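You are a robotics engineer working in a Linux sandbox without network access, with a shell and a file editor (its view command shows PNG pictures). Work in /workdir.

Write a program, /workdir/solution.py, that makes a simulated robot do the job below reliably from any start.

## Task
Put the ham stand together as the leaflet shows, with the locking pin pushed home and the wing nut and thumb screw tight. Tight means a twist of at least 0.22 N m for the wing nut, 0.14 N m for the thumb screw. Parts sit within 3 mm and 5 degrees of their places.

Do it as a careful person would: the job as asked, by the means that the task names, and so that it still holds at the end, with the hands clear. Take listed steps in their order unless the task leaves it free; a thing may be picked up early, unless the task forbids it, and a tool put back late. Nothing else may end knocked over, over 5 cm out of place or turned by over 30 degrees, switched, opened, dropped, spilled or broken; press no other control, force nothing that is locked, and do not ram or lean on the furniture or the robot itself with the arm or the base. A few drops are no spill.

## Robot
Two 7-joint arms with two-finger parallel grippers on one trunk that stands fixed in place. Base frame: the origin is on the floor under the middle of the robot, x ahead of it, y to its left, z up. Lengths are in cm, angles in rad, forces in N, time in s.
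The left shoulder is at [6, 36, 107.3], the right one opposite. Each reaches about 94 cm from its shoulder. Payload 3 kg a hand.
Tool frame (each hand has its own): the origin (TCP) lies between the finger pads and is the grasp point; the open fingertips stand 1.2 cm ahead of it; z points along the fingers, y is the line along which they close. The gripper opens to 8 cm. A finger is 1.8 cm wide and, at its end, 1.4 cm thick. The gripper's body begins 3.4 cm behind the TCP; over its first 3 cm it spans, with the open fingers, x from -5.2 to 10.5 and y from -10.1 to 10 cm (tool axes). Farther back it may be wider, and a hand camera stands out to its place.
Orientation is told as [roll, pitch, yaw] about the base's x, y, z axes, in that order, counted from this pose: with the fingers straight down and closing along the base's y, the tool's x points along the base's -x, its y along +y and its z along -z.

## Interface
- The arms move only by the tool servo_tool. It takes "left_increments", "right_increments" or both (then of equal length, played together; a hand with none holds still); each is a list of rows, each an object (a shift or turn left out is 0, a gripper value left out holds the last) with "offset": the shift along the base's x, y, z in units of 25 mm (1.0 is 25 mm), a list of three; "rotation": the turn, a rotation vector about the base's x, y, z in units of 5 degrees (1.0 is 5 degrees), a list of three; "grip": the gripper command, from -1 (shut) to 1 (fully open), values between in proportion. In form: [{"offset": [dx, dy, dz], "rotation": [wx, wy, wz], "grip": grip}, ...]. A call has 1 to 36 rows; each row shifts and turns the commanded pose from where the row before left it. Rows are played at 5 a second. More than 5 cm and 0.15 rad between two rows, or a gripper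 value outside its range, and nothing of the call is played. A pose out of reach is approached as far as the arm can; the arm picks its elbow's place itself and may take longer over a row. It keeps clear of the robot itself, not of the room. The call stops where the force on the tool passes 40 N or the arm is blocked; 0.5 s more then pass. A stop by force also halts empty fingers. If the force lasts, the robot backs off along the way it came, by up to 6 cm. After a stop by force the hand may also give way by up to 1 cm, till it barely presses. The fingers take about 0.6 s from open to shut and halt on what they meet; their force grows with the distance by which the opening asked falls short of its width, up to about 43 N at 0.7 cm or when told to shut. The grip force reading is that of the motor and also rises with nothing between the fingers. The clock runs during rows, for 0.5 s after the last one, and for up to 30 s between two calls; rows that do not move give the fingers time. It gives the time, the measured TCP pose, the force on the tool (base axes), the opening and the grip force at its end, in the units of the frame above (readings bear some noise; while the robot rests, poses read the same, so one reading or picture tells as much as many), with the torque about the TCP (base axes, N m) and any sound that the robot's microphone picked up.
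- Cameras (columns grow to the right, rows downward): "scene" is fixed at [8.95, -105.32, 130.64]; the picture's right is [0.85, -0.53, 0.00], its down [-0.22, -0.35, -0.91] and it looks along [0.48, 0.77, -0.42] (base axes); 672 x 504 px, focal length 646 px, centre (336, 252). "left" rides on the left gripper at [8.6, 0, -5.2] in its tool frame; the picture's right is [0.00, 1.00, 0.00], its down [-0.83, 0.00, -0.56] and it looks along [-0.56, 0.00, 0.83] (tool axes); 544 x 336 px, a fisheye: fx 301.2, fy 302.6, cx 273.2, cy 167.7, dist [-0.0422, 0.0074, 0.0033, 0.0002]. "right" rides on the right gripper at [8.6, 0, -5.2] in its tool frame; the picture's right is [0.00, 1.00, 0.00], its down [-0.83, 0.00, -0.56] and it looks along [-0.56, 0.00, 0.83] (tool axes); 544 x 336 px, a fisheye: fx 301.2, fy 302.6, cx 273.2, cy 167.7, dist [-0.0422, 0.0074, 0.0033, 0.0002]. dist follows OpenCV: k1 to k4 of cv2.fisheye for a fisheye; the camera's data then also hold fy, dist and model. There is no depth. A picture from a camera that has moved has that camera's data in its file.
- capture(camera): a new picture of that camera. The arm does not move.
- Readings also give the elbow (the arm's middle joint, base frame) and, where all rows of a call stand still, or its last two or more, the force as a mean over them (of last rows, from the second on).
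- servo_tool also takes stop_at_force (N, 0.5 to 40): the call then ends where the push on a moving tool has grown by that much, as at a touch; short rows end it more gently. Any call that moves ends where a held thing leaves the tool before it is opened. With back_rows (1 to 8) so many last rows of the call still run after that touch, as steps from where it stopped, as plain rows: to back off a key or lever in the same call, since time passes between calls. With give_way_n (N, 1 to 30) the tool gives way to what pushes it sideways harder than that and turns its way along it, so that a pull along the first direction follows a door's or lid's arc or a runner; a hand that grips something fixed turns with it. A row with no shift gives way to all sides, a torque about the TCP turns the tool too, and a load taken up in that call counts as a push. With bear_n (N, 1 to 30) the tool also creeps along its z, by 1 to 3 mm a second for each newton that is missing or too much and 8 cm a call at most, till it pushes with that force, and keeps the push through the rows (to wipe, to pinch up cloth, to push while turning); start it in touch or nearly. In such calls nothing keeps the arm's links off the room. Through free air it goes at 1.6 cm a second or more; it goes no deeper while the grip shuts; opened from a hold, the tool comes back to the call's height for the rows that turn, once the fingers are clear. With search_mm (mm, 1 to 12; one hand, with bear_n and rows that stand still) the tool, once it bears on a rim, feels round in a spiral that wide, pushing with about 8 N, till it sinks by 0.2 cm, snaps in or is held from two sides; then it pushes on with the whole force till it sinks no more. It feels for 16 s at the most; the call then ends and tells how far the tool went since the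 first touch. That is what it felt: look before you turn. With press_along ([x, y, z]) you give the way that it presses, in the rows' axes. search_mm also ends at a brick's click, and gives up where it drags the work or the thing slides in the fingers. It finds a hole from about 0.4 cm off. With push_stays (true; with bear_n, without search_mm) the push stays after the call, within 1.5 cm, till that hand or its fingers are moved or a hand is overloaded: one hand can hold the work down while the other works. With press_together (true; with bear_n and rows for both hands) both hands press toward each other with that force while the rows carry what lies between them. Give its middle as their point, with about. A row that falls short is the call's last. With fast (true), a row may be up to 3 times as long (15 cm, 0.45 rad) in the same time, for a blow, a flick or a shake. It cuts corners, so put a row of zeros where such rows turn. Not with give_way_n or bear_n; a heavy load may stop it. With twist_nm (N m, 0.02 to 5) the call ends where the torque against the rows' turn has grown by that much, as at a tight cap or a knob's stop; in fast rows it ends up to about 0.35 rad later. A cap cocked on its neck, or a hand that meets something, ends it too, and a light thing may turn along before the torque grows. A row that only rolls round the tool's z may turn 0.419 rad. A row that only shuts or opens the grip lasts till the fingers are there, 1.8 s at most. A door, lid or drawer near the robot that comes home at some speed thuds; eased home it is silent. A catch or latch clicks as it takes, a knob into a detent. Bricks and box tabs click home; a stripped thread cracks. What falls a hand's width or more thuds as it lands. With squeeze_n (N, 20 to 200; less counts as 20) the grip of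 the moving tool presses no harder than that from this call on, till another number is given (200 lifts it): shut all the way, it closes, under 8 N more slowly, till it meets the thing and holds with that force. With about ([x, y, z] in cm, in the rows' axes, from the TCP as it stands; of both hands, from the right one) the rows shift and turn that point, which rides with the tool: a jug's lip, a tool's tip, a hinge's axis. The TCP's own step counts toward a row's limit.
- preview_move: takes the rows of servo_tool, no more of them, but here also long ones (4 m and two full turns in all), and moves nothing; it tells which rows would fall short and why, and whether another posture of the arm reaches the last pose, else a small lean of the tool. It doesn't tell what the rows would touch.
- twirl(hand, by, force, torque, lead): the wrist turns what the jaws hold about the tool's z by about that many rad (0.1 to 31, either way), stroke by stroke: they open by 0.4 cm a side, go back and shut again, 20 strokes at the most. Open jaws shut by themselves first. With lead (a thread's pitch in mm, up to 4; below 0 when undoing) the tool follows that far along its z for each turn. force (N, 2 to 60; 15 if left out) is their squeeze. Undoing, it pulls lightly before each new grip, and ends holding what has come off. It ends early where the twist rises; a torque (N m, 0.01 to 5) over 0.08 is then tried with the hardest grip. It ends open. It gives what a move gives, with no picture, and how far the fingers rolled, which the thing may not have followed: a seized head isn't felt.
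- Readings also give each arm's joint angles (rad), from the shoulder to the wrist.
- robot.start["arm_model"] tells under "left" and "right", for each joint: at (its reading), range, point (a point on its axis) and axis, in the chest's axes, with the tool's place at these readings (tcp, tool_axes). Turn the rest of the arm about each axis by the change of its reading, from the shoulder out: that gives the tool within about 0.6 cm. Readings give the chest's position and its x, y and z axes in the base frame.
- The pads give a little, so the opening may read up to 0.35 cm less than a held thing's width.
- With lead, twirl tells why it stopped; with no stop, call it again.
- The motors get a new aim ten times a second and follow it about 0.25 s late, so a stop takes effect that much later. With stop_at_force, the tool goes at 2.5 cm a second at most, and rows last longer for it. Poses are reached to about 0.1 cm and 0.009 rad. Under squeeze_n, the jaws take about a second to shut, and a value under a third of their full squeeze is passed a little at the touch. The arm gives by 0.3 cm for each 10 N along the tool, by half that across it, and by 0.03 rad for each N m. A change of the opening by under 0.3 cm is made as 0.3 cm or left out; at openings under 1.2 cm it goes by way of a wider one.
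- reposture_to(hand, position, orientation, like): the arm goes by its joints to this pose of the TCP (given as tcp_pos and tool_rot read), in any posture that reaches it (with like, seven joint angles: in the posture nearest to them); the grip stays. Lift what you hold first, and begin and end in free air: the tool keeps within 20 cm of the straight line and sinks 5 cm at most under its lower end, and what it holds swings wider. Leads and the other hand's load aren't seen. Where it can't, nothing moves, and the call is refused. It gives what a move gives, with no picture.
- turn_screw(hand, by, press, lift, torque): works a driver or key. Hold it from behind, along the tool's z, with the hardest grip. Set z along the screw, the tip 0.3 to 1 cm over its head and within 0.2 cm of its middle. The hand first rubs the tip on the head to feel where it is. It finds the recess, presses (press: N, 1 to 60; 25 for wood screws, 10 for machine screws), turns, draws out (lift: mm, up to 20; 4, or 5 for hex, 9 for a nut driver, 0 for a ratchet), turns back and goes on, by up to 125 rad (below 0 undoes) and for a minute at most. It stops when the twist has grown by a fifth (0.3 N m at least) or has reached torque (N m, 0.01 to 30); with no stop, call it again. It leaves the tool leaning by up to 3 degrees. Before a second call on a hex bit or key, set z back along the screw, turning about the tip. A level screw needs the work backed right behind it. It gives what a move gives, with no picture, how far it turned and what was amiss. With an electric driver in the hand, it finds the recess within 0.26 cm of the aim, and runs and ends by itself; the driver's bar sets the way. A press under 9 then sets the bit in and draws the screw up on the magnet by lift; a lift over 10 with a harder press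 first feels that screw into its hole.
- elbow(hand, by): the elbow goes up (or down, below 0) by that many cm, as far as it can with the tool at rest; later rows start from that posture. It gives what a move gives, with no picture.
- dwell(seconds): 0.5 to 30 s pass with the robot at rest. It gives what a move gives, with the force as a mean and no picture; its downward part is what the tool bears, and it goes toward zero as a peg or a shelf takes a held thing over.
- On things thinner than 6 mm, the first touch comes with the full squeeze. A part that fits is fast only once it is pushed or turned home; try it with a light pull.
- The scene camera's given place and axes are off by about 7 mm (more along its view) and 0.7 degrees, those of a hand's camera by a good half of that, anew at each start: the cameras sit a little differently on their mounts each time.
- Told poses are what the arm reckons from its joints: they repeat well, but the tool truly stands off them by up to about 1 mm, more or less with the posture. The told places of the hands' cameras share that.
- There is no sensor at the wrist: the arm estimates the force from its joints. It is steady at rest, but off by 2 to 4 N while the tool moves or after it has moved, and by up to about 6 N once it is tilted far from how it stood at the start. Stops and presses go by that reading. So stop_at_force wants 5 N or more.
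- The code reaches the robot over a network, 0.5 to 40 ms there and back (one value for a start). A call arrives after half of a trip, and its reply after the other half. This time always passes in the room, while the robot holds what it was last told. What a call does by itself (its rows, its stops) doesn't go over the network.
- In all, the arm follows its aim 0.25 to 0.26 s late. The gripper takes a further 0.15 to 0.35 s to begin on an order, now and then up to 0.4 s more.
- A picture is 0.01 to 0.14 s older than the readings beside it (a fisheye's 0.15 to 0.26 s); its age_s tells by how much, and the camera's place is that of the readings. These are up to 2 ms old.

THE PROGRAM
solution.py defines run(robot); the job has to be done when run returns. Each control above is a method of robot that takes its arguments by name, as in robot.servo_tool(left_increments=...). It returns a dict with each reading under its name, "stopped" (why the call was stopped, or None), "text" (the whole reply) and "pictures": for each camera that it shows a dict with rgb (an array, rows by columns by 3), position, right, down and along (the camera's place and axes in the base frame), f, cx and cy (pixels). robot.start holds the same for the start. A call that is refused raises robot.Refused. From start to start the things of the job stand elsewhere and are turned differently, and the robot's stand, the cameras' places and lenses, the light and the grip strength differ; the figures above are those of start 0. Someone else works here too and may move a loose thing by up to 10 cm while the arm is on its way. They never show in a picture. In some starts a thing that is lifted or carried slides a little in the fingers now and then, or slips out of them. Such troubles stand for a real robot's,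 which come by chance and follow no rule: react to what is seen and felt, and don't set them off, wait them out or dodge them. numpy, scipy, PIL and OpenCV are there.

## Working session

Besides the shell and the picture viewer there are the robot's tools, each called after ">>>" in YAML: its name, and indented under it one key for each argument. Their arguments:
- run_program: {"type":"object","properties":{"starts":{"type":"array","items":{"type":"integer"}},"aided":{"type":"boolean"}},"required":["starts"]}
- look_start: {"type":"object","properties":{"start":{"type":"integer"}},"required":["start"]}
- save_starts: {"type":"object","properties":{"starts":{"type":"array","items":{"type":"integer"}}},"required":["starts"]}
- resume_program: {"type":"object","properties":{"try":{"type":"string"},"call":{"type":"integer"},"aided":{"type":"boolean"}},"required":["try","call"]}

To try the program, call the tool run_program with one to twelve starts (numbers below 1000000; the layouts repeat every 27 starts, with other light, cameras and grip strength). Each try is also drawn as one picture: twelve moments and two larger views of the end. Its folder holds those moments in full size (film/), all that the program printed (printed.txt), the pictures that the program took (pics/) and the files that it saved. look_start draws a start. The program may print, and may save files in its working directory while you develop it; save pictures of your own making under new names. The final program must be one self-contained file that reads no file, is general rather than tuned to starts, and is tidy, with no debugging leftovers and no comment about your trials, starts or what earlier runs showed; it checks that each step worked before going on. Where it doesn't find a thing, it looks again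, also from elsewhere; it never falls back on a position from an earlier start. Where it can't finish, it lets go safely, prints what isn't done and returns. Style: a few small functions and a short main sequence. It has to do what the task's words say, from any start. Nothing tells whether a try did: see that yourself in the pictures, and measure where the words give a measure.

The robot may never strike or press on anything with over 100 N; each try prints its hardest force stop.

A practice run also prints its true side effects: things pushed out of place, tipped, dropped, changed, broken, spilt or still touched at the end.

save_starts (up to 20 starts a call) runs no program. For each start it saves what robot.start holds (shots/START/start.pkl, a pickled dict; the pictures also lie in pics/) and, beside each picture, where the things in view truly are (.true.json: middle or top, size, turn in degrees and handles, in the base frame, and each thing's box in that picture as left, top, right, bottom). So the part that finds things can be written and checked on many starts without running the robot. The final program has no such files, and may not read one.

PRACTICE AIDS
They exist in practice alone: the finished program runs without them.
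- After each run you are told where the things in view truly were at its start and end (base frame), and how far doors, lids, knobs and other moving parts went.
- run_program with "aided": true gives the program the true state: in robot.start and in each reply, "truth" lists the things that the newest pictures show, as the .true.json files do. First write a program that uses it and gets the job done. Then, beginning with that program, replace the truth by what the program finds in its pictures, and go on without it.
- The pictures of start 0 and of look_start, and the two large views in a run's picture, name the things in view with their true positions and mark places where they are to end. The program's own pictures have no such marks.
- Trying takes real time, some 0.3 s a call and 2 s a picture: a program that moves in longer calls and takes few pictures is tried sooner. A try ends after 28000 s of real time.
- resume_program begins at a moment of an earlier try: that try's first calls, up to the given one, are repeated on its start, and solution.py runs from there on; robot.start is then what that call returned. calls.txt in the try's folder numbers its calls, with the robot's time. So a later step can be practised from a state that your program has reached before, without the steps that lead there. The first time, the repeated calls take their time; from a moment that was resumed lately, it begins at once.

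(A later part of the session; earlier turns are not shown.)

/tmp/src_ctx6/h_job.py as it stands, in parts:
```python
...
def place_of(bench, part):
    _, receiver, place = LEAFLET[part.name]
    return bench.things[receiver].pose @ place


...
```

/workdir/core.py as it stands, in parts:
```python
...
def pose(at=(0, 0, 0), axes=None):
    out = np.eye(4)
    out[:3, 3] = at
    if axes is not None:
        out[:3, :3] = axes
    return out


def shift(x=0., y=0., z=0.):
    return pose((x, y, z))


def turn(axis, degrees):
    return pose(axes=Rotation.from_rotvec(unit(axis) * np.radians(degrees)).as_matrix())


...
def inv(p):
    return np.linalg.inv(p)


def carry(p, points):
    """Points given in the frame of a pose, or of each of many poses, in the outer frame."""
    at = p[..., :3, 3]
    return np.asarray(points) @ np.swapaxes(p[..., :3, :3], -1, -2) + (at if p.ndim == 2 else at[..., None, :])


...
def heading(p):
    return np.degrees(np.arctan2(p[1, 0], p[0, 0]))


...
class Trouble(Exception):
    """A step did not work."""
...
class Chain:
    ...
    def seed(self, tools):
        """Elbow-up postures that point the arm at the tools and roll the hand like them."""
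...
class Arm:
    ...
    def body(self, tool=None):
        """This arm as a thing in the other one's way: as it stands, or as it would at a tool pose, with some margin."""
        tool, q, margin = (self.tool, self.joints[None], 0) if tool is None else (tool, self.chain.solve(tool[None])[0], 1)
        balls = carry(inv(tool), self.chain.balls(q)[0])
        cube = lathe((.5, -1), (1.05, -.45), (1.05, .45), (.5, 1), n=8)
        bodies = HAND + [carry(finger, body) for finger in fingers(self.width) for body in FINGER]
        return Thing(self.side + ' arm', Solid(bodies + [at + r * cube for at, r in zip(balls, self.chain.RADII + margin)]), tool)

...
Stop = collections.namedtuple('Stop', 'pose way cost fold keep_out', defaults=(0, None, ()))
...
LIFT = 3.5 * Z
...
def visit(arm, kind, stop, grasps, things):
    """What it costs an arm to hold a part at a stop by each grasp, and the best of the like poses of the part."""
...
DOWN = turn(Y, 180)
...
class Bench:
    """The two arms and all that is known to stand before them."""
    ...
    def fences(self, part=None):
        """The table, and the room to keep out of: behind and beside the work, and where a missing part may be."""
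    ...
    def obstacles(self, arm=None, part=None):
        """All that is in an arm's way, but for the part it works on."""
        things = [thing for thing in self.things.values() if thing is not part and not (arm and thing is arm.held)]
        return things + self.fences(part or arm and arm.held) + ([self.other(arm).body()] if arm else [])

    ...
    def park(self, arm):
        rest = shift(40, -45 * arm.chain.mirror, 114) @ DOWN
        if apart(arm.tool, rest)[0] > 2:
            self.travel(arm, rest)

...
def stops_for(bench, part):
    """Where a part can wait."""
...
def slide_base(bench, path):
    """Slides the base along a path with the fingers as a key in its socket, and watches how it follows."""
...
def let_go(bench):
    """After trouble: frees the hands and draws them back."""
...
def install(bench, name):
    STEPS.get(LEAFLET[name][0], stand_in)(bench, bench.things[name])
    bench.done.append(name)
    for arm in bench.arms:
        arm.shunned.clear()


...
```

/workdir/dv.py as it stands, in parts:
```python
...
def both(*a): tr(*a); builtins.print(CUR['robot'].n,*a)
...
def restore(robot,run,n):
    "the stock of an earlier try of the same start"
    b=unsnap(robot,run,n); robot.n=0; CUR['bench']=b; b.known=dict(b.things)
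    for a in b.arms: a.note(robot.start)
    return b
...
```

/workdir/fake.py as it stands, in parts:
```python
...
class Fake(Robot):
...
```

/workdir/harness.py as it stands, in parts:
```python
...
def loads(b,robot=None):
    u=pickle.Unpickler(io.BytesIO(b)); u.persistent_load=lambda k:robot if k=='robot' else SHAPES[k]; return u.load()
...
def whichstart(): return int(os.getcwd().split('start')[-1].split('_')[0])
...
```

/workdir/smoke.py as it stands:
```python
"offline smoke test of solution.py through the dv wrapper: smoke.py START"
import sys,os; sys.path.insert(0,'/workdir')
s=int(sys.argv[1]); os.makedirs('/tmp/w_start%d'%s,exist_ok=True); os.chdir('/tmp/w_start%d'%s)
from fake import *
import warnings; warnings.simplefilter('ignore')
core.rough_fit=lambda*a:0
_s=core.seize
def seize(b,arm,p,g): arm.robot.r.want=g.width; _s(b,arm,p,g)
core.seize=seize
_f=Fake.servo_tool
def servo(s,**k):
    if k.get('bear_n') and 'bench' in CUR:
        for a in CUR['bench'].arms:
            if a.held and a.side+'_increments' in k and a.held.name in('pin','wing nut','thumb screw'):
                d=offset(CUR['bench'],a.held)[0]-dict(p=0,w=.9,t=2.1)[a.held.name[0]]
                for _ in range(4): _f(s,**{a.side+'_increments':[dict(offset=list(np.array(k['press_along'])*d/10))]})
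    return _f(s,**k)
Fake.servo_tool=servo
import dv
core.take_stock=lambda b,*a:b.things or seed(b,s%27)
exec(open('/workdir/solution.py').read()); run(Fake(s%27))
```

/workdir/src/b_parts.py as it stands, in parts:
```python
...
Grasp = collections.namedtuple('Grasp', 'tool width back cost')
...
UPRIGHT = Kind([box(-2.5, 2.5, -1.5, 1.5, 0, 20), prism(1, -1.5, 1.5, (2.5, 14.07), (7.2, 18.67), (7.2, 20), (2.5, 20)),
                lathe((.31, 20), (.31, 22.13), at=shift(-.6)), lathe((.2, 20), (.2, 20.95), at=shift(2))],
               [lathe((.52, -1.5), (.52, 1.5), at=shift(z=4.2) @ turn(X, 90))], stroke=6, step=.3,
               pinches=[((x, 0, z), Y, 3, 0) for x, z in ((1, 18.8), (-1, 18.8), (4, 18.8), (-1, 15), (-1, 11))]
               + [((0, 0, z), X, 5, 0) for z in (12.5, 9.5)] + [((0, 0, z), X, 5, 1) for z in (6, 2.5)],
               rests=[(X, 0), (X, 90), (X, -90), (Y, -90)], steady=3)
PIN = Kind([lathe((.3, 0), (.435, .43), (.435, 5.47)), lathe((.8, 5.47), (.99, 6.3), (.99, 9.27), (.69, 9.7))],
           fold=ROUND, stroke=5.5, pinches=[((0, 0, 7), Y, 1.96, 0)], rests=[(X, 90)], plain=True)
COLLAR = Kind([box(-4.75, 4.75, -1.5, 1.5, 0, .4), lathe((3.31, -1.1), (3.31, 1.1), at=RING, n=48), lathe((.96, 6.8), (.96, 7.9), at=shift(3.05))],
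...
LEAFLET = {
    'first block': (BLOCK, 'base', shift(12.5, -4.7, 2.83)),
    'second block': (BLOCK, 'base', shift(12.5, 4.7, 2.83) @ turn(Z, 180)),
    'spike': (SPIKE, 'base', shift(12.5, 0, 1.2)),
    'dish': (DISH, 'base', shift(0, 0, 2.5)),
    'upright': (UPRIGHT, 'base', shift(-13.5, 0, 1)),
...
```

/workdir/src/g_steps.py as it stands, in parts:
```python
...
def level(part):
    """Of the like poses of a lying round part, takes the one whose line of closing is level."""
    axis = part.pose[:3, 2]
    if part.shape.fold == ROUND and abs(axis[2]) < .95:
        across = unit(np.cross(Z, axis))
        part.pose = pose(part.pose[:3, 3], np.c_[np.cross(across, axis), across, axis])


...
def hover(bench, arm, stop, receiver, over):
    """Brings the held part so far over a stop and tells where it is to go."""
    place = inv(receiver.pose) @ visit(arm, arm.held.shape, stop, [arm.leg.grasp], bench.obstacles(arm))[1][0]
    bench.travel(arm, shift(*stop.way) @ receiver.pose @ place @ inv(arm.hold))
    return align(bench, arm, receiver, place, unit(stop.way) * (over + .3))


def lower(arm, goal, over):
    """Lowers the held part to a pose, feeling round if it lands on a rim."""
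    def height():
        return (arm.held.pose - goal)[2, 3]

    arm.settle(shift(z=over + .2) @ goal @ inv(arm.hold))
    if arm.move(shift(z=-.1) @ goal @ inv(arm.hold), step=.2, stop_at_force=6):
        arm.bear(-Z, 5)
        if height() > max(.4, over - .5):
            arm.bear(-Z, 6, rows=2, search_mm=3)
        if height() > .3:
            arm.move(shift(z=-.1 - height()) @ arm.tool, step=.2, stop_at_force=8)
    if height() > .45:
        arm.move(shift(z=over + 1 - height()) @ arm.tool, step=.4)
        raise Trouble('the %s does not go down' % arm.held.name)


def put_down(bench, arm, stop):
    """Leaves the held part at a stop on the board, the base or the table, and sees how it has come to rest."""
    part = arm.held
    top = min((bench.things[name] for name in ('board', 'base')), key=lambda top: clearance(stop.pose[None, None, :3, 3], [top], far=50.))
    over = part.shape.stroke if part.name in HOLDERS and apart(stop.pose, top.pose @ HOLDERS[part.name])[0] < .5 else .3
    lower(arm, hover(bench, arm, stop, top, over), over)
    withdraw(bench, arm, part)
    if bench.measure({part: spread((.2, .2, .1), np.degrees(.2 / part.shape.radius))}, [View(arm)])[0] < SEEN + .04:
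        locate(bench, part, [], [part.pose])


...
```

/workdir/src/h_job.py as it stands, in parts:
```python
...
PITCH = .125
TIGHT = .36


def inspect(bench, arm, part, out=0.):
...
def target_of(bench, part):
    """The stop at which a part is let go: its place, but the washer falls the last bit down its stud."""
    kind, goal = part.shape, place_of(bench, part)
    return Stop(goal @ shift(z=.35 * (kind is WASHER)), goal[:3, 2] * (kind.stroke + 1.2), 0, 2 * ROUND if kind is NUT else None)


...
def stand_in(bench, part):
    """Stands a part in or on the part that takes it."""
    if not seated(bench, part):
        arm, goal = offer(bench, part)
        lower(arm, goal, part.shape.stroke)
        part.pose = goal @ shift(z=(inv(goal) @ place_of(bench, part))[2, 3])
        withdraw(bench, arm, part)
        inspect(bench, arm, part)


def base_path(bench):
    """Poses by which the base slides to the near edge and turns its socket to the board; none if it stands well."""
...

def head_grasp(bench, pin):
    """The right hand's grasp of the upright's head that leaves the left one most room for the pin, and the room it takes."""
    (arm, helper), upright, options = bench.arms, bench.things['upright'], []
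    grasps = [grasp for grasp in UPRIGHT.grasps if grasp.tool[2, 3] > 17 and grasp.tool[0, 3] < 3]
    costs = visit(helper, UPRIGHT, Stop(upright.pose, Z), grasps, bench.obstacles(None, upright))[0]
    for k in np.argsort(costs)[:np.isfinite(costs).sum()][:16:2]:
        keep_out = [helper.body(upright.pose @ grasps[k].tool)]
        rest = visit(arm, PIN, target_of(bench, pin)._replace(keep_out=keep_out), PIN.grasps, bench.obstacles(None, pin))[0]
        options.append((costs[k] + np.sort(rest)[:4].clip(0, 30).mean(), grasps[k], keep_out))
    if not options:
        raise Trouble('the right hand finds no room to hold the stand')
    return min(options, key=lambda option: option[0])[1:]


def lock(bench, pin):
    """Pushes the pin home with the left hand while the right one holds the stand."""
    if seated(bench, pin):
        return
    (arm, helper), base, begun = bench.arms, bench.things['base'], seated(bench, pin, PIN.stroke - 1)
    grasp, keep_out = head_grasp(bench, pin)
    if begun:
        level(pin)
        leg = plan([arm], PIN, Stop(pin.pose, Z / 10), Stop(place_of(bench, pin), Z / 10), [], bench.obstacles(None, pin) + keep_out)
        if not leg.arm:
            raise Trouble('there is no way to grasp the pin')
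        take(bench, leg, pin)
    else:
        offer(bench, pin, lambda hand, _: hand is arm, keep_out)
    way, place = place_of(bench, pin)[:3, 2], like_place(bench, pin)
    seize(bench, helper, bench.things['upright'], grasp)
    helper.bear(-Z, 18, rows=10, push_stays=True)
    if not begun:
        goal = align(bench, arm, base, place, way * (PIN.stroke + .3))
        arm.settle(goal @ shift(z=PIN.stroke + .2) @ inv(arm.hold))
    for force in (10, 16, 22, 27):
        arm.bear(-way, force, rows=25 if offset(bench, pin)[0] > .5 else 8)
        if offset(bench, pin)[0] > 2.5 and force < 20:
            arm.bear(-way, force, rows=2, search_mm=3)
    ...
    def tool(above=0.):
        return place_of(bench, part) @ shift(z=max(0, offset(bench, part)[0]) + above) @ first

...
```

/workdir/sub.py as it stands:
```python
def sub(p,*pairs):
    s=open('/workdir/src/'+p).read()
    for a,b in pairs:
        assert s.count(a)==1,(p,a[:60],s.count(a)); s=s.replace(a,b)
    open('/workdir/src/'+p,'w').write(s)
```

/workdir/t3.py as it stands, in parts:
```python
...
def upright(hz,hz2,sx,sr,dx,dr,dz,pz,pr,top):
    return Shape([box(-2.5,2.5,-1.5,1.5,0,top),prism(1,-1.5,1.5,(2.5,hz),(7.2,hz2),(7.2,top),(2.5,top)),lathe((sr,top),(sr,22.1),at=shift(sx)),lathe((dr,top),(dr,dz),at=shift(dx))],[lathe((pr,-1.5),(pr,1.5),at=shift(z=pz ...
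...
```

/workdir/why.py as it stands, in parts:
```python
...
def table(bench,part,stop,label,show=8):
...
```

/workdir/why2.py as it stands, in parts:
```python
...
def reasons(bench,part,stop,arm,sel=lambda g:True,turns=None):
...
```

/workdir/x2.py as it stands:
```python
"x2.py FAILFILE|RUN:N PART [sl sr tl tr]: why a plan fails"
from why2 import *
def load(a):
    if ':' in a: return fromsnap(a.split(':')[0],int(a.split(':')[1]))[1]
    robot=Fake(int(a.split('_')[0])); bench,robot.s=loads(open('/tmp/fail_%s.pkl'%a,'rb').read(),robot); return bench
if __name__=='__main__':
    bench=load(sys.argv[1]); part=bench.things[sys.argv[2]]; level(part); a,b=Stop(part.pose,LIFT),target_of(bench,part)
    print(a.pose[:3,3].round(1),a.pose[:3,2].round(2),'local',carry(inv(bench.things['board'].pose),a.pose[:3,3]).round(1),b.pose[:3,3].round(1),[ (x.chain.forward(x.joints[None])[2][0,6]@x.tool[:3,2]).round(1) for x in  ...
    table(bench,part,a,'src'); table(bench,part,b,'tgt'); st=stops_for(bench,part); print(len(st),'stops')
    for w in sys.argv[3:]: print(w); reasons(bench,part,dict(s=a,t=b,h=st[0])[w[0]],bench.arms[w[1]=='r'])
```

```bash
cd /workdir; cat > /tmp/p.py <<'E'
from sub import sub
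sub('b_parts.py',("pinches=[((0, 0, 7), Y, 1.96, 0)]","pinches=[((0, 0, 6.8), Y, 1.96, 0)]"))
sub('g_steps.py',("""    lower(arm, hover(bench, arm, stop, top, over), over)
    withdraw""","""    lower(arm, hover(bench, arm, stop, top, over), over)
    withdraw"""),
("""        raise Trouble('the %s does not go down' % arm.held.name)
""","""        raise Trouble('the %s does not go down' % arm.held.name)
    arm.held.pose = goal
"""))
sub('h_job.py',("""        part.pose = goal @ shift(z=(inv(goal) @ place_of(bench, part))[2, 3])
""","""        part.pose = goal @ shift(z=(inv(goal) @ place_of(bench, part))[2, 3])
"""),
('''def head_grasp(bench, pin):
    """The right hand's grasp of the upright's head that leaves the left one most room for the pin, and the room it takes."""
    (arm, helper), upright, options = bench.arms, bench.things['upright'], []
    grasps = [grasp for grasp in UPRIGHT.grasps if grasp.tool[2, 3] > 17 and grasp.tool[0, 3] < 3]
    costs = visit(helper, UPRIGHT, Stop(upright.pose, Z), grasps, bench.obstacles(None, upright))[0]
    for k in np.argsort(costs)[:np.isfinite(costs).sum()][:16:2]:
''','''def head_grasp(bench, pin):
    """The right hand's grasp of the upright's stud that leaves the left one most room for the pin, and the room it takes."""
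    (arm, helper), upright, options = bench.arms, bench.things['upright'], []
    grasps = [Grasp(shift(-.6, 0, 20.3) @ turn(X, -tilt) @ turn(Z, yaw) @ shift(z=1.25) @ DOWN, .62, 3.5, 0)
              for tilt in (0, 10) for yaw in (90, -90)]
    costs = visit(helper, UPRIGHT, Stop(upright.pose, Z), grasps, bench.obstacles(None, upright))[0]
    for k in np.flatnonzero(np.isfinite(costs)):
'''))
E
python /tmp/p.py; python build.py; cat > x7.py <<'E'
"pin: costs by helper's tilt"
from x2 import *
import warnings; warnings.simplefilter('ignore')
for s in sys.argv[1:]:
    robot=Fake(int(s)); bench=Bench(robot); seed(bench,int(s)); bench.fences()
    if os.environ.get('SLIDE'):
        core.FAR=0; bench.things['base'].pose=base_path(bench)[-1]
    for n in list(LEAFLET)[:5]: bench.things[n].pose=place_of(bench,bench.things[n])
    pin=bench.things['pin']; level(pin); up=bench.things['upright']
    print(s,'base',bench.things['base'].pose[:3,3].round(1),round(heading(bench.things['base'].pose)),'pin',pin.pose[:3,3].round(1))
    th=bench.obstacles(None,pin); arm,helper=bench.arms; t=target_of(bench,pin)
    A=visit(arm,PIN,Stop(pin.pose,LIFT),PIN.grasps,th)[0]
    print('  src',{round(np.degrees(np.arcsin(-g.tool[2,2]))):round(a,1).item() for g,a in sorted(zip(PIN.grasps,A),key=lambda x:-x[1]) if a<99})
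    G=[Grasp(shift(-.6, 0, 20.3) @ turn(X, tilt) @ turn(Z, yaw) @ shift(z=1.25) @ DOWN, .62, 3.5, 0) for tilt in (0, 10) for yaw in (90, -90)]
    H=visit(helper,UPRIGHT,Stop(up.pose,Z),G,bench.obstacles(None,up))[0]
    for g,h in zip(G,H):
        if h<8:
            C=visit(arm,PIN,t._replace(keep_out=[helper.body(up.pose@g.tool)]),PIN.grasps,th)[0]
            print('  z',(up.pose@g.tool)[:3,2].round(2),'x',(up.pose@g.tool)[:3,0].round(1),'h%.1f'%h,{round(np.degrees(np.arcsin(-g.tool[2,2]))):round(a,1).item() for g,a in sorted(zip(PIN.grasps,C),key=lambda x:-x[1]) if a<99 and g.tool[2,2]>-.8})
E
export OMP_NUM_THREADS=1; python x7.py 1 3 8 5 > /tmp/o1 & (python x7.py 0; SLIDE=1 python x7.py 1 19 2) > /tmp/o0; wait; cat /tmp/o1 /tmp/o0
```

```text
1 base [ 69.8 -33.8  80. ] -92 pin [65.4  2.  83.2]
  src {-30: 2.0, 45: 9.2, 30: 4.3, -15: 3.2, 15: 2.8, 0: 1.2}
  z [ 0. -0. -1.] x [-1.  0. -0.] h0.0 {45: 2.1}
  z [-0.  0. -1.] x [ 1. -0. -0.] h0.0 {45: 2.1, 30: 1.0}
  z [ 0.17 -0.01 -0.98] x [-1.   0.  -0.2] h0.0 {45: 3.3}
  z [ 0.17 -0.01 -0.98] x [ 1.  -0.   0.2] h0.0 {45: 2.1}
3 base [ 72.8 -27.6  80. ] -90 pin [70.6  7.  83.2]
  src {-30: 2.0, 30: 3.2, 15: 2.1, -15: 2.0, 0: 0.5}
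  z [ 0.  0. -1.] x [-1.  0. -0.] h0.0 {30: 6.4, 45: 2.6}
  z [-0. -0. -1.] x [ 1.  0. -0.] h0.0 {45: 2.6, 30: 1.3}
  z [ 0.17  0.   -0.98] x [-1.   0.  -0.2] h0.0 {30: 8.0, 45: 3.8}
  z [ 0.17  0.   -0.98] x [1.  0.  0.2] h0.0 {30: 3.4, 45: 2.6}
8 base [ 71.8 -19.3  80. ] -91 pin [65.6 17.  83.2]
  src {-30: 2.0, 30: 3.9, 15: 2.5, -15: 2.0, 0: 0.7}
  z [ 0. -0. -1.] x [-1.  0. -0.] h0.0 {30: 6.3, 45: 5.7}
  z [-0.  0. -1.] x [ 1. -0. -0.] h0.0 {45: 5.7, 30: 1.8}
  z [ 0.17 -0.   -0.98] x [-1.   0.  -0.2] h0.0 {30: 8.0, 45: 8.7}
  z [ 0.17 -0.   -0.98] x [ 1.  -0.   0.2] h0.0 {30: 3.3, 45: 5.7}
5 base [ 69.1 -25.3  80. ] -89 pin [70.6 12.  83.2]
  src {-30: 2.0, 30: 3.4, 15: 2.3, -15: 2.0, 0: 0.6}
  z [ 0.  0. -1.] x [-1. -0. -0.] h0.0 {30: 6.3, 45: 3.3}
  z [-0. -0. -1.] x [ 1.  0. -0.] h0.0 {45: 3.3, 30: 1.6}
  z [ 0.17  0.   -0.98] x [-1.  -0.  -0.2] h0.0 {30: 7.9, 45: 4.5}
  z [ 0.17  0.   -0.98] x [1.  0.  0.2] h0.0 {30: 3.3, 45: 3.3}
0 base [ 63.9 -13.6  80. ] -86 pin [65.4 22.  83.2]
  src {-30: 2.0, 30: 5.6, -15: 3.2, 15: 3.3, 0: 1.5}
  z [ 0.  0. -1.] x [-1.  -0.1 -0. ] h0.0 {45: 5.7}
  z [-0. -0. -1.] x [ 1.   0.1 -0. ] h0.0 {45: 5.7, 30: 2.4}
  z [ 0.17  0.01 -0.98] x [-1.  -0.1 -0.2] h0.0 {45: 8.7}
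  z [ 0.17  0.01 -0.98] x [1.  0.1 0.2] h0.0 {45: 5.7}
1 base [ 58.9 -33.   80. ] -90 pin [65.4  2.  83.2]
  src {-30: 2.0, 45: 9.2, 30: 4.3, -15: 3.2, 15: 2.8, 0: 1.2}
  z [ 0.  0. -1.] x [-1.  0. -0.] h0.0 {30: 6.2, 45: 2.8}
  z [-0. -0. -1.] x [ 1.  0. -0.] h0.0 {30: 1.1, 45: 2.8}
  z [ 0.17  0.   -0.98] x [-1.   0.  -0.2] h0.0 {30: 20.1, 45: 3.9}
  z [ 0.17  0.   -0.98] x [1.  0.  0.2] h0.0 {30: 3.2, 45: 2.8}
19 base [ 68.9 -18.   80. ] -90 pin [75.6 17.  83.2]
  src {-30: 2.2, 30: 3.3, 15: 2.2, -15: 2.0, 0: 0.5}
  z [ 0.  0. -1.] x [-1.  0. -0.] h0.0 {30: 6.3, 45: 5.7}
  z [-0. -0. -1.] x [ 1.  0. -0.] h0.0 {45: 5.7, 30: 1.9}
  z [ 0.17  0.   -0.98] x [-1.   0.  -0.2] h0.0 {30: 8.0, 45: 8.7}
  z [ 0.17  0.   -0.98] x [1.  0.  0.2] h0.0 {30: 4.7, 45: 5.7}
2 base [ 58.9 -18.   80. ] -90 pin [65.6 17.  83.2]
  src {-30: 2.0, 30: 3.9, 15: 2.5, -15: 2.0, 0: 0.7}
  z [ 0.  0. -1.] x [-1.  0. -0.] h0.0 {45: 5.7}
  z [-0. -0. -1.] x [ 1.  0. -0.] h0.0 {45: 5.7, 30: 2.4}
  z [ 0.17  0.   -0.98] x [-1.   0.  -0.2] h0.0 {45: 8.7}
  z [ 0.17  0.   -0.98] x [1.  0.  0.2] h0.0 {45: 5.7}
```

```bash
cd /workdir; cat > /tmp/p.py <<'E'
from sub import sub
import re
s=open('src/h_job.py').read()
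a=s.index('def head_grasp'); b=s.index('def lock')
s=s[:a]+s[b:]
open('src/h_job.py','w').write(s)
sub('h_job.py',("""    grasp, keep_out = head_grasp(bench, pin)
""","""    keep_out = [helper.body(bench.things['upright'].pose @ STUD.tool)]
"""),("bench.things['upright'], grasp)","bench.things['upright'], STUD)"),
("while the right one holds the stand.","while the right one holds the stand down by the upright's stud."),
("TIGHT = .36\n","TIGHT = .36\nSTUD = Grasp(shift(-.6, 0, 21.35) @ turn(Z, -90) @ DOWN, .62, 3.5, 0)\n"))
E
python /tmp/p.py; python build.py; sed -i '/head_grasp/d' t15.py; export OMP_NUM_THREADS=1; python x2.py 029_start10:86 "thumb screw" sl sr 2>&1 | cut -c1-200; cat why.py
```

```text
[59.4  6.2 81.8] [-0.66  0.75 -0.08] local [ 20.7 -12.1   1.7] [72.  28.4 86.9] [np.float64(-1.0), np.float64(1.0)]
  src left +y-105:9 +y-90:8 +y75:10 +y90:8 +y105:8 +y120:7
  src right +y-105:8 +y-90:9 +y-75:8 +y75:9 +y90:9 +y105:8 +y120:7
  tgt left +y-60:2 +y-45:2 +y-30:1 +y-15:0 +y0:15 +y15:0 +y30:1 +y45:1 +y60:1 +y75:2 +y90:3
  tgt right +y-60:4 +y60:4
132 stops
sl
    ('y', 0.2, -0.2, -0.9) [0.4 0.  1.4] []
    ('y', 0.4, 0.3, -0.9) [0.9 0.  1.3] []
    ('y', 0.1, -0.1, -1.0) [0.4 0.  1.3] []
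    ('y', -0.1, 0.1, -1.0) [0.9 0.  1.1] []
    ('y', -0.3, 0.3, -0.9) [0.8 0.  0.8] []
    ('y', 0.2, 0.5, -0.9) [0.9 0.  1.1] ['f00.0']
    ('y', 0.4, -0.4, -0.8) [-0.8  0.   4. ] ['boa-0.4']
    ('y', 0.6, 0.1, -0.8) [0.9 0.  1.5] ['f0-0.4']
    ('y', -0.4, 0.5, -0.8) [0.7 0.  0.6] ['bas*-0.5']
    ('y', -0.5, -0.2, -0.9) [0.9 0.  1.1] ['boa-0.6', 'f00.0']
sr
    ('y', 0.2, -0.2, -0.9) [0.4 0.  1.4] []
    ('y', 0.4, 0.3, -0.9) [-0.9  0.   1.3] []
    ('y', 0.1, -0.1, -1.0) [0.4 0.  1.3] []
    ('y', -0.1, 0.1, -1.0) [0.9 0.  1.1] []
    ('y', -0.3, 0.3, -0.9) [0.8 0.  0.8] []
    ('y', 0.2, 0.5, -0.9) [0.9 0.  1.1] ['f00.0']
    ('y', 0.4, -0.4, -0.8) [-0.8  0.   4. ] ['boa-0.4']
    ('y', 0.6, 0.1, -0.8) [-0.9  0.   1.5] ['f0-0.4']
    ('y', 0.5, -0.6, -0.7) [-0.7  0.   4.2] ['boa-0.5']
    ('y', -0.4, 0.5, -0.8) [0.7 0.  0.6] ['bas*-0.5']
"offline: why grasps fail.  why.py LAYOUT PART [src|tgt]"
from fake import *
import warnings; warnings.simplefilter('ignore')
def setup(s,name):
    bench=Bench(Fake(s)); seed(bench,s)
    for n,(kind,on,place) in LEAFLET.items():
        if n[:3]==name[:3]: break
        bench.things[n].pose=bench.things[on].pose@place
    G=bench.things[on].pose@place; way=kind.stroke+1.2
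    if kind is NUT: G=G@turn(Z,90)
    part=bench.things[n]; level(part); return bench,part,Stop(part.pose,LIFT),Stop(G,G[:3,2]*way,0,24 if kind is NUT else None)
def table(bench,part,stop,label,show=8):
    things=bench.obstacles(None,part); k=part.shape; out={}
    for arm in bench.arms:
        c,likes=visit(arm,k,stop,k.grasps,things); out[arm.side]=c; groups={}
        for g,x in zip(k.grasps,c):
            if np.isfinite(x):
                key=(tuple((g.tool[:3,1]).round().astype(int).tolist()),int(round(np.degrees(np.arctan2(g.tool[:3,2]@np.cross(abs(g.tool[:3,1]),-Z),-g.tool[2,2]))))); groups[key]=min(groups.get(key,99),x)
        print(' ',label,arm.side,' '.join('%s%s%d:%.0f'%('-+'[sum(a)>0],'xyz'[np.argmax(np.abs(a))],b,x) for (a,b),x in sorted(groups.items())))
    return out
if __name__=='__main__':
  for s in map(int,sys.argv[2:]):
    bench,part,a,b=setup(s,sys.argv[1]); print(s,part.name,a.pose[:3,3].round(),b.pose[:3,3].round()); table(bench,part,a,'src'); table(bench,part,b,'tgt')
```

```bash
cd /workdir; ls /tmp/w_start10; cat > x8.py <<'E'
from x2 import *
import warnings; warnings.simplefilter('ignore')
robot=Fake(10); bench=loads(open(sorted(glob.glob('/tmp/w_start10/snap*.pkl'),key=os.path.getmtime)[-1],'rb').read(),robot)
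part=bench.things['thumb screw']; level(part); a,b=Stop(part.pose,LIFT),target_of(bench,part)
table(bench,part,a,'src'); table(bench,part,b,'tgt'); st=stops_for(bench,part); print(len(st)); table(bench,part,st[0],'holder')
for x in st[1:6]: print(x.pose[:3,3].round(1),x.pose[:3,2].round(1)); table(bench,part,x,'way')
reasons(bench,part,st[0],bench.arms[0])
print(carry(inv(bench.things['board'].pose),bench.things['base'].pose[:3,3]))
E
export OMP_NUM_THREADS=1; python x8.py | cut -c1-200
```

```text
log.pkl
snap44.pkl
snap69.pkl
trace.txt
  src left 
  src right 
  tgt left +y-90:3 +y-75:2 +y-60:1 +y-45:1 +y-30:1 +y-15:0 +y0:0 +y15:0 +y30:1 +y45:1 +y60:1 +y75:2 +y90:2
  tgt right +y-90:2 +y-75:2 +y-60:1 +y-45:1 +y-30:1 +y-15:0 +y0:0 +y15:0 +y30:1 +y45:1 +y60:1 +y75:2 +y90:2
164
  holder left +y-30:1 +y-15:0 +y0:2 +y15:0 +y30:1 +y45:1
  holder right +y-30:1 +y-15:1 +y0:25 +y15:1 +y30:1 +y45:1 +y60:17
[56.8  3.  83.1] [0.5 0.8 0.4]
  way left +y-15:30
  way right 
[57.7  2.8 83.1] [0.  0.9 0.4]
  way left +y-45:1 +y-30:1 +y-15:2 +y30:1 +y45:1 +y60:9
  way right +y-60:7 +y-45:0 +y-30:1 +y30:5 +y45:2 +y60:7
[56.7 -3.6 83.1] [ 0.5 -0.8  0.4]
  way left 
  way right +y-15:5
[57.7 -3.3 83.1] [-0.  -0.9  0.4]
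  way left +y-30:4
  way right +y-30:6 +y-15:2
[56.  -4.3 83.1] [ 0.8 -0.5  0.4]
  way left +y-105:17 +y-90:12
  way right +y-105:16 +y-90:12 +y120:27
    ('y', -0.0, -0.0, -1.0) [0.  0.  3.9] []
    ('y', -0.2, -0.1, -1.0) [0.1 0.  3.9] []
    ('y', -0.1, -0.2, -1.0) [0.1 0.  3.9] []
    ('y', -0.0, -0.3, -1.0) [0.1 0.  3.9] []
    ('y', 0.1, -0.2, -1.0) [0.1 0.  3.9] []
    ('y', 0.2, -0.1, -1.0) [0.1 0.  3.9] []
    ('y', 0.2, 0.1, -1.0) [0.1 0.  3.9] []
    ('y', -0.5, -0.0, -0.9) [0.3 0.  4.2] []
    ('y', -0.4, -0.3, -0.9) [0.2 0.  3.9] []
    ('y', -0.2, -0.4, -0.9) [0.2 0.  3.9] []
[40.222 -8.199 -0.099]
```

```bash
cd /workdir; cat > solution.py <<'E'
import sys; sys.path.insert(0,'/workdir')
from dv import *
@go
def run(robot):
    s=whichstart(); b=restore(robot,'029_start%d'%s,{0:68,1:67,2:77,10:86}[s])
    if s in(1,2):
        try: core.FAR=0; core.slide_base(b,base_path(b)); both('base',b.things['base'].pose[:3,3].round(1),heading(b.things['base'].pose))
        except Trouble as e: both(e); core.let_go(b); return
    if s!=2:
        for n in {0:['upright','pin','collar','thumb screw'],1:['upright','pin','collar','washer'],10:['upright','collar','thumb screw']}[s]:
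            try: core.install(b,n)
            except Trouble as e: both(n,e); core.let_go(b)
    for a in b.arms: b.park(a)
E
export OMP_NUM_THREADS=1; (timeout 500 python smoke.py 1 > /tmp/s1.txt 2>&1; timeout 200 python smoke.py 2 > /tmp/s2.txt 2>&1) & (timeout 500 python smoke.py 10 > /tmp/s10.txt 2>&1;timeout 200 python smoke.py 0 > /tmp/s0.txt 2>&1); wait; tail -n 20 /tmp/s0.txt /tmp/s1.txt /tmp/s2.txt /tmp/s10.txt; grep -h "pick" /tmp/w_start{0,1,10}/trace.txt
```

```text
==> /tmp/s0.txt <==
162 thumb screw the thumb screw does not take
179 clock 0 real 20

==> /tmp/s1.txt <==
21 base [ 58.5 -33.4  80. ] -90.34519711735521
145 clock 0 real 15

==> /tmp/s2.txt <==
42 base [ 59.4 -17.9  80. ] -89.93654965097024
43 clock 0 real 1

==> /tmp/s10.txt <==
140 thumb screw the thumb screw does not take
157 clock 0 real 25
   0    0    2   pick upright left cost 0.6 w3.00 at [-1.   0.  19.2] z [ 0.  0. -1.] to [63. -0. 81.]
  13    0    2     fit@pick v1 upright 0.50 d[0. 0. 0.] [0. 0. 0.] e
  26    0    5   pick pin left cost 8.2 w1.96 at [0.35 0.   7.  ] z [-0.87  0.   -0.5 ] to [65.  0. 85.]
  38    0    5     fit@pick v6 pin 0.50 d[0. 0. 0.] [0. 0. 0.] e
  72    0    7   pick collar left cost 0.6 w2.20 at [3.05 0.   7.1 ] z [ 0.  0. -1.] to [ 63.  -2. 101.]
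  85    0    9     fit@pick v14 collar 0.50 d[0. 0. 0.] [0. 0. 0.] e
  98    0   10   pick thumb screw left cost 0.7 w2.90 at [0.   0.   3.95] z [ 0.  0. -1.] to [ 63.  -6. 107.]
 111    0   12     fit@pick v19 thumb screw 0.50 d[0. 0. 0.] [0. 0. 0.] e
  21    0    2   pick upright left cost 0.8 w3.00 at [ 0.9   0.   19.19] z [ 0.26  0.   -0.97] to [ 59. -20.  81.]
  34    0    3     fit@pick v6 upright 0.50 d[0. 0. 0.] [0. 0. 0.] e
  47    0    6   pick pin left cost 8.4 w1.96 at [0.35 0.   7.  ] z [-0.87  0.   -0.5 ] to [ 61. -20.  85.]
  59    0    7     fit@pick v11 pin 0.50 d[0. 0. 0.] [0. 0. 0.] e
  93    0    9   pick collar right cost 0.6 w2.20 at [3.05 0.   7.1 ] z [ 0.  0. -1.] to [ 59. -22. 101.]
 106    0   11     fit@pick v19 collar 0.50 d[0. 0. 0.] [0. 0. 0.] e
 119    0   14   pick washer right cost 4.0 w2.45 at [0.   0.   1.05] z [ 0.  0. -1.] to [ 59. -19. 102.]
 131    0   14     fit@pick v24 washer 0.50 d[0. 0. 0.] [0. 0. 0.] e
   0    0    2   pick upright left cost 0.8 w3.00 at [ 0.9   0.   19.19] z [ 0.26  0.   -0.97] to [73. -2. 81.]
  13    0    2     fit@pick v1 upright 0.50 d[0. 0. 0.] [0. 0. 0.] e
  26    0    3   pick collar left cost 1.4 w2.20 at [ 3.05 -0.1   7.09] z [ 0.    0.26 -0.97] to [ 73.  -4. 101.]
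  38    0    4     fit@pick v6 collar 0.50 d[0. 0. 0.] [0. 0. 0.] e
  51    0   12   pick thumb screw right cost 18.1 w0.72 at [-0.68  0.    1.48] z [ 0.97  0.   -0.26] to [ 68. -25.  83.]
  64    0   13     fit@pick v11 thumb screw 0.50 d[0. 0. 0.] [-0. -0.  0.] e
  77    0   16   pick thumb screw right cost 2.1 w2.90 at [0.   0.   3.95] z [ 0.  0. -1.] to [ 73.  -7. 107.]
  89    0   17     fit@pick v16 thumb screw 0.50 d[0. 0. 0.] [-0. -0. -0.] e
```

>>> run_program:
  starts: [0,1,2,10]
  aided: true

```text
start 0: the program ran to its end; ended at 262 s after 138 calls; force stops 0; side effects: none; picture: runs/030_start0/film.png
truly, at the start (base frame, cm): ham stand base middle [63.9, -13.6, 83.5], turned -86.0 degrees; upright arm middle [75.0, 37.1, 92.4], turned -90.0 degrees; locking pin middle [60.6, 22.0, 83.2], turned -90.0 degrees; cradle block middle [76.4, 22.5, 83.6], turned -90.0 degrees; cradle block middle [76.4, 14.5, 83.6], turned -90.0 degrees; steel spike middle [69.5, 12.5, 82.9], turned -90.0 degrees; drip dish middle [58.7, 37.5, 82.4], turned -90.0 degrees; hoof collar middle [67.0, 31.5, 85.3], turned -90.0 degrees; brass washer middle [58.5, 16.2, 82.4], turned -90.0 degrees; wing nut middle [71.7, 20.2, 82.1], turned 88.0 degrees; thumb screw middle [63.0, 12.5, 82.5], turned -90.0 degrees; ham stand parts board middle [66.5, 27.0, 81.7], turned -90.0 degrees; coffee pot middle [64.0, 58.0, 90.0], turned -40.0 degrees
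truly, at the end (base frame, cm): ham stand base middle [64.4, -13.7, 83.5], turned -87.0 degrees; upright arm middle [63.8, -2.5, 92.0], turned -87.0 degrees; locking pin middle [60.1, 22.0, 83.2], turned -90.0 degrees; cradle block middle [76.4, 22.5, 83.6], turned -90.0 degrees; cradle block middle [76.4, 14.5, 83.6], turned -90.0 degrees; steel spike middle [69.5, 12.5, 82.9], turned -90.0 degrees; drip dish middle [58.7, 37.5, 82.4], turned -90.0 degrees; hoof collar middle [63.7, -2.5, 104.9], turned -87.0 degrees; brass washer middle [58.5, 16.2, 82.4], turned -90.0 degrees; wing nut middle [71.7, 20.2, 82.1], turned 88.0 degrees; thumb screw middle [63.0, 12.5, 82.5], turned -90.0 degrees; coffee pot middle [64.0, 58.0, 90.0], turned -40.0 degrees; leaflet middle [67.8, -60.2, 93.3], turned -93.0 degrees
79 pin the pin does not go in
132 thumb screw the thumb screw is not where it was
138 clock 262 real 434

start 1: the program ran to its end; ended at 29 s after 16 calls; force stops 0; side effects: ham base is still touched; picture: runs/030_start1/film.png
truly, at the start (base frame, cm): ham stand base middle [69.8, -33.8, 83.5], turned -92.0 degrees; upright arm middle [75.0, 17.1, 92.4], turned -90.0 degrees; locking pin middle [60.6, 2.0, 83.2], turned -90.0 degrees; cradle block middle [76.4, 2.5, 83.6], turned -90.0 degrees; cradle block middle [76.4, -5.5, 83.6], turned -90.0 degrees; steel spike middle [69.5, -7.5, 82.9], turned -90.0 degrees; drip dish middle [57.4, 10.4, 82.4], turned 94.0 degrees; hoof collar middle [67.0, 11.5, 85.3], turned -90.0 degrees; brass washer middle [58.5, -3.8, 82.4], turned -90.0 degrees; wing nut middle [69.7, 19.9, 82.1], turned 5.0 degrees; thumb screw middle [63.0, -7.5, 82.5], turned -90.0 degrees; ham stand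 parts board middle [66.5, 7.0, 81.7], turned -90.0 degrees; coffee pot middle [64.0, 38.0, 90.0], turned -40.0 degrees
truly, at the end (base frame, cm): ham stand base middle [67.0, -33.0, 85.1], turned -85.0 degrees; upright arm middle [75.0, 17.1, 92.4], turned -90.0 degrees; locking pin middle [60.6, 2.0, 83.2], turned -90.0 degrees; cradle block middle [76.4, 2.5, 83.6], turned -90.0 degrees; cradle block middle [76.4, -5.5, 83.6], turned -90.0 degrees; steel spike middle [69.5, -7.5, 82.9], turned -90.0 degrees; drip dish middle [57.4, 10.4, 82.4], turned 94.0 degrees; hoof collar middle [67.0, 11.5, 85.3], turned -90.0 degrees; brass washer middle [58.5, -3.8, 82.4], turned -90.0 degrees; wing nut middle [69.7, 19.9, 82.1], turned 5.0 degrees; thumb screw middle [63.0, -7.5, 82.5], turned -90.0 degrees; small clay dish middle [90.0, -25.0, 81.8], turned 180.0 degrees; ripe tomato middle [84.7, -2.0, 82.4], turned -150.0 degrees; ripe tomato middle [90.2, -8.9, 82.5], turned 180.0 degrees; ham stand parts board middle [66.5, 7.0, 81.7], turned -90.0 degrees; ball of churro dough middle [85.8, -44.7, 82.2], turned 180.0 degrees
14 the base does not slide
16 clock 29 real 34

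start 2: the program ran to its end; ended at 36 s after 18 calls; force stops 0; side effects: ham base is still touched; picture: runs/030_start2/film.png
truly, at the start (base frame, cm): ham stand base middle [67.2, -17.8, 83.5], turned 92.0 degrees; upright arm middle [77.9, 29.6, 92.4], turned 104.0 degrees; locking pin middle [60.7, 17.0, 83.2], turned -90.0 degrees; cradle block middle [76.4, 17.5, 83.6], turned -90.0 degrees; cradle block middle [76.4, 9.5, 83.6], turned -90.0 degrees; steel spike middle [69.5, 7.5, 82.9], turned -90.0 degrees; drip dish middle [58.7, 32.5, 82.4], turned -90.0 degrees; hoof collar middle [67.0, 26.5, 85.3], turned -90.0 degrees; brass washer middle [58.5, 11.2, 82.4], turned -90.0 degrees; wing nut middle [52.9, 11.0, 81.1], turned -179.0 degrees; thumb screw middle [63.0, 7.5, 82.5], turned -90.0 degrees; coffee pot middle [64.0, 53.0, 90.0], turned -40.0 degrees; ball of churro dough middle [85.8, -29.7, 82.2], turned 180.0 degrees; ham stand parts board middle [66.5, 22.0, 81.7], turned -90.0 degrees; small clay dish middle [90.0, -10.0, 81.8], turned 180.0 degrees; ball of churro dough middle [93.0, -29.8, 82.3], turned -180.0 degrees
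truly, at the end (base frame, cm): ham stand base middle [57.9, -16.7, 85.1], turned 61.0 degrees; upright arm middle [77.9, 29.6, 92.4], turned 104.0 degrees; locking pin middle [60.7, 17.0, 83.2], turned -90.0 degrees; cradle block middle [76.4, 17.5, 83.6], turned -90.0 degrees; cradle block middle [76.4, 9.5, 83.6], turned -90.0 degrees; steel spike middle [69.5, 7.5, 82.9], turned -90.0 degrees; drip dish middle [58.7, 32.5, 82.4], turned -90.0 degrees; hoof collar middle [67.0, 26.5, 85.3], turned -90.0 degrees; brass washer middle [58.5, 11.3, 82.4], turned -90.0 degrees; wing nut middle [52.8, 11.0, 81.1], turned -179.0 degrees; thumb screw middle [63.0, 7.5, 82.5], turned -90.0 degrees; ball of churro dough middle [85.8, -29.7, 82.2], turned 180.0 degrees; coffee pot middle [64.0, 53.0, 90.0], turned -40.0 degrees; leaflet middle [67.7, -62.8, 93.3], turned -87.0 degrees; juice glass middle [90.0, -43.0, 83.3], turned 180.0 degrees; ball of churro dough middle [93.0, -29.8, 82.3], turned -180.0 degrees
14 the base does not slide
18 clock 36 real 52

start 10: the program ran to its end; ended at 127 s after 77 calls; force stops 0; side effects: none; picture: runs/030_start10/film.png
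truly, at the start (base frame, cm): ham stand base middle [72.8, -15.0, 83.5], turned -91.0 degrees; upright arm middle [80.0, 37.1, 92.4], turned -90.0 degrees; locking pin middle [65.7, 22.0, 83.2], turned -90.0 degrees; cradle block middle [81.4, 22.5, 83.6], turned -90.0 degrees; cradle block middle [81.4, 14.5, 83.6], turned -90.0 degrees; steel spike middle [74.5, 12.5, 82.9], turned -90.0 degrees; drip dish middle [63.7, 37.5, 82.4], turned -90.0 degrees; hoof collar middle [72.0, 31.5, 85.3], turned -90.0 degrees; brass washer middle [63.5, 16.2, 82.4], turned -90.0 degrees; wing nut middle [63.0, 27.5, 82.5], turned 0.0 degrees; thumb screw middle [58.0, 7.9, 81.5], turned -147.0 degrees; ham stand parts board middle [71.5, 27.0, 81.7], turned -90.0 degrees; coffee pot middle [69.0, 58.0, 90.0], turned -40.0 degrees
truly, at the end (base frame, cm): ham stand base middle [72.8, -15.0, 83.5], turned -91.0 degrees; upright arm middle [72.9, -3.9, 92.0], turned -91.0 degrees; locking pin middle [65.7, 22.0, 83.2], turned -90.0 degrees; cradle block middle [81.4, 22.5, 83.6], turned -90.0 degrees; cradle block middle [81.4, 14.5, 83.6], turned -90.0 degrees; steel spike middle [74.5, 12.5, 82.9], turned -90.0 degrees; drip dish middle [63.7, 37.5, 82.4], turned -90.0 degrees; hoof collar middle [72.9, -3.8, 104.9], turned -90.0 degrees; brass washer middle [63.5, 16.2, 82.4], turned -90.0 degrees; wing nut middle [63.0, 27.5, 82.5], turned 0.0 degrees; thumb screw middle [58.0, 7.9, 81.5], turned -147.0 degrees; coffee pot middle [69.0, 58.0, 90.0], turned -40.0 degrees; leaflet middle [69.5, -58.3, 93.3], turned -89.0 degrees
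71 thumb screw the hand met something on its way to the thumb screw
77 clock 127 real 175
```

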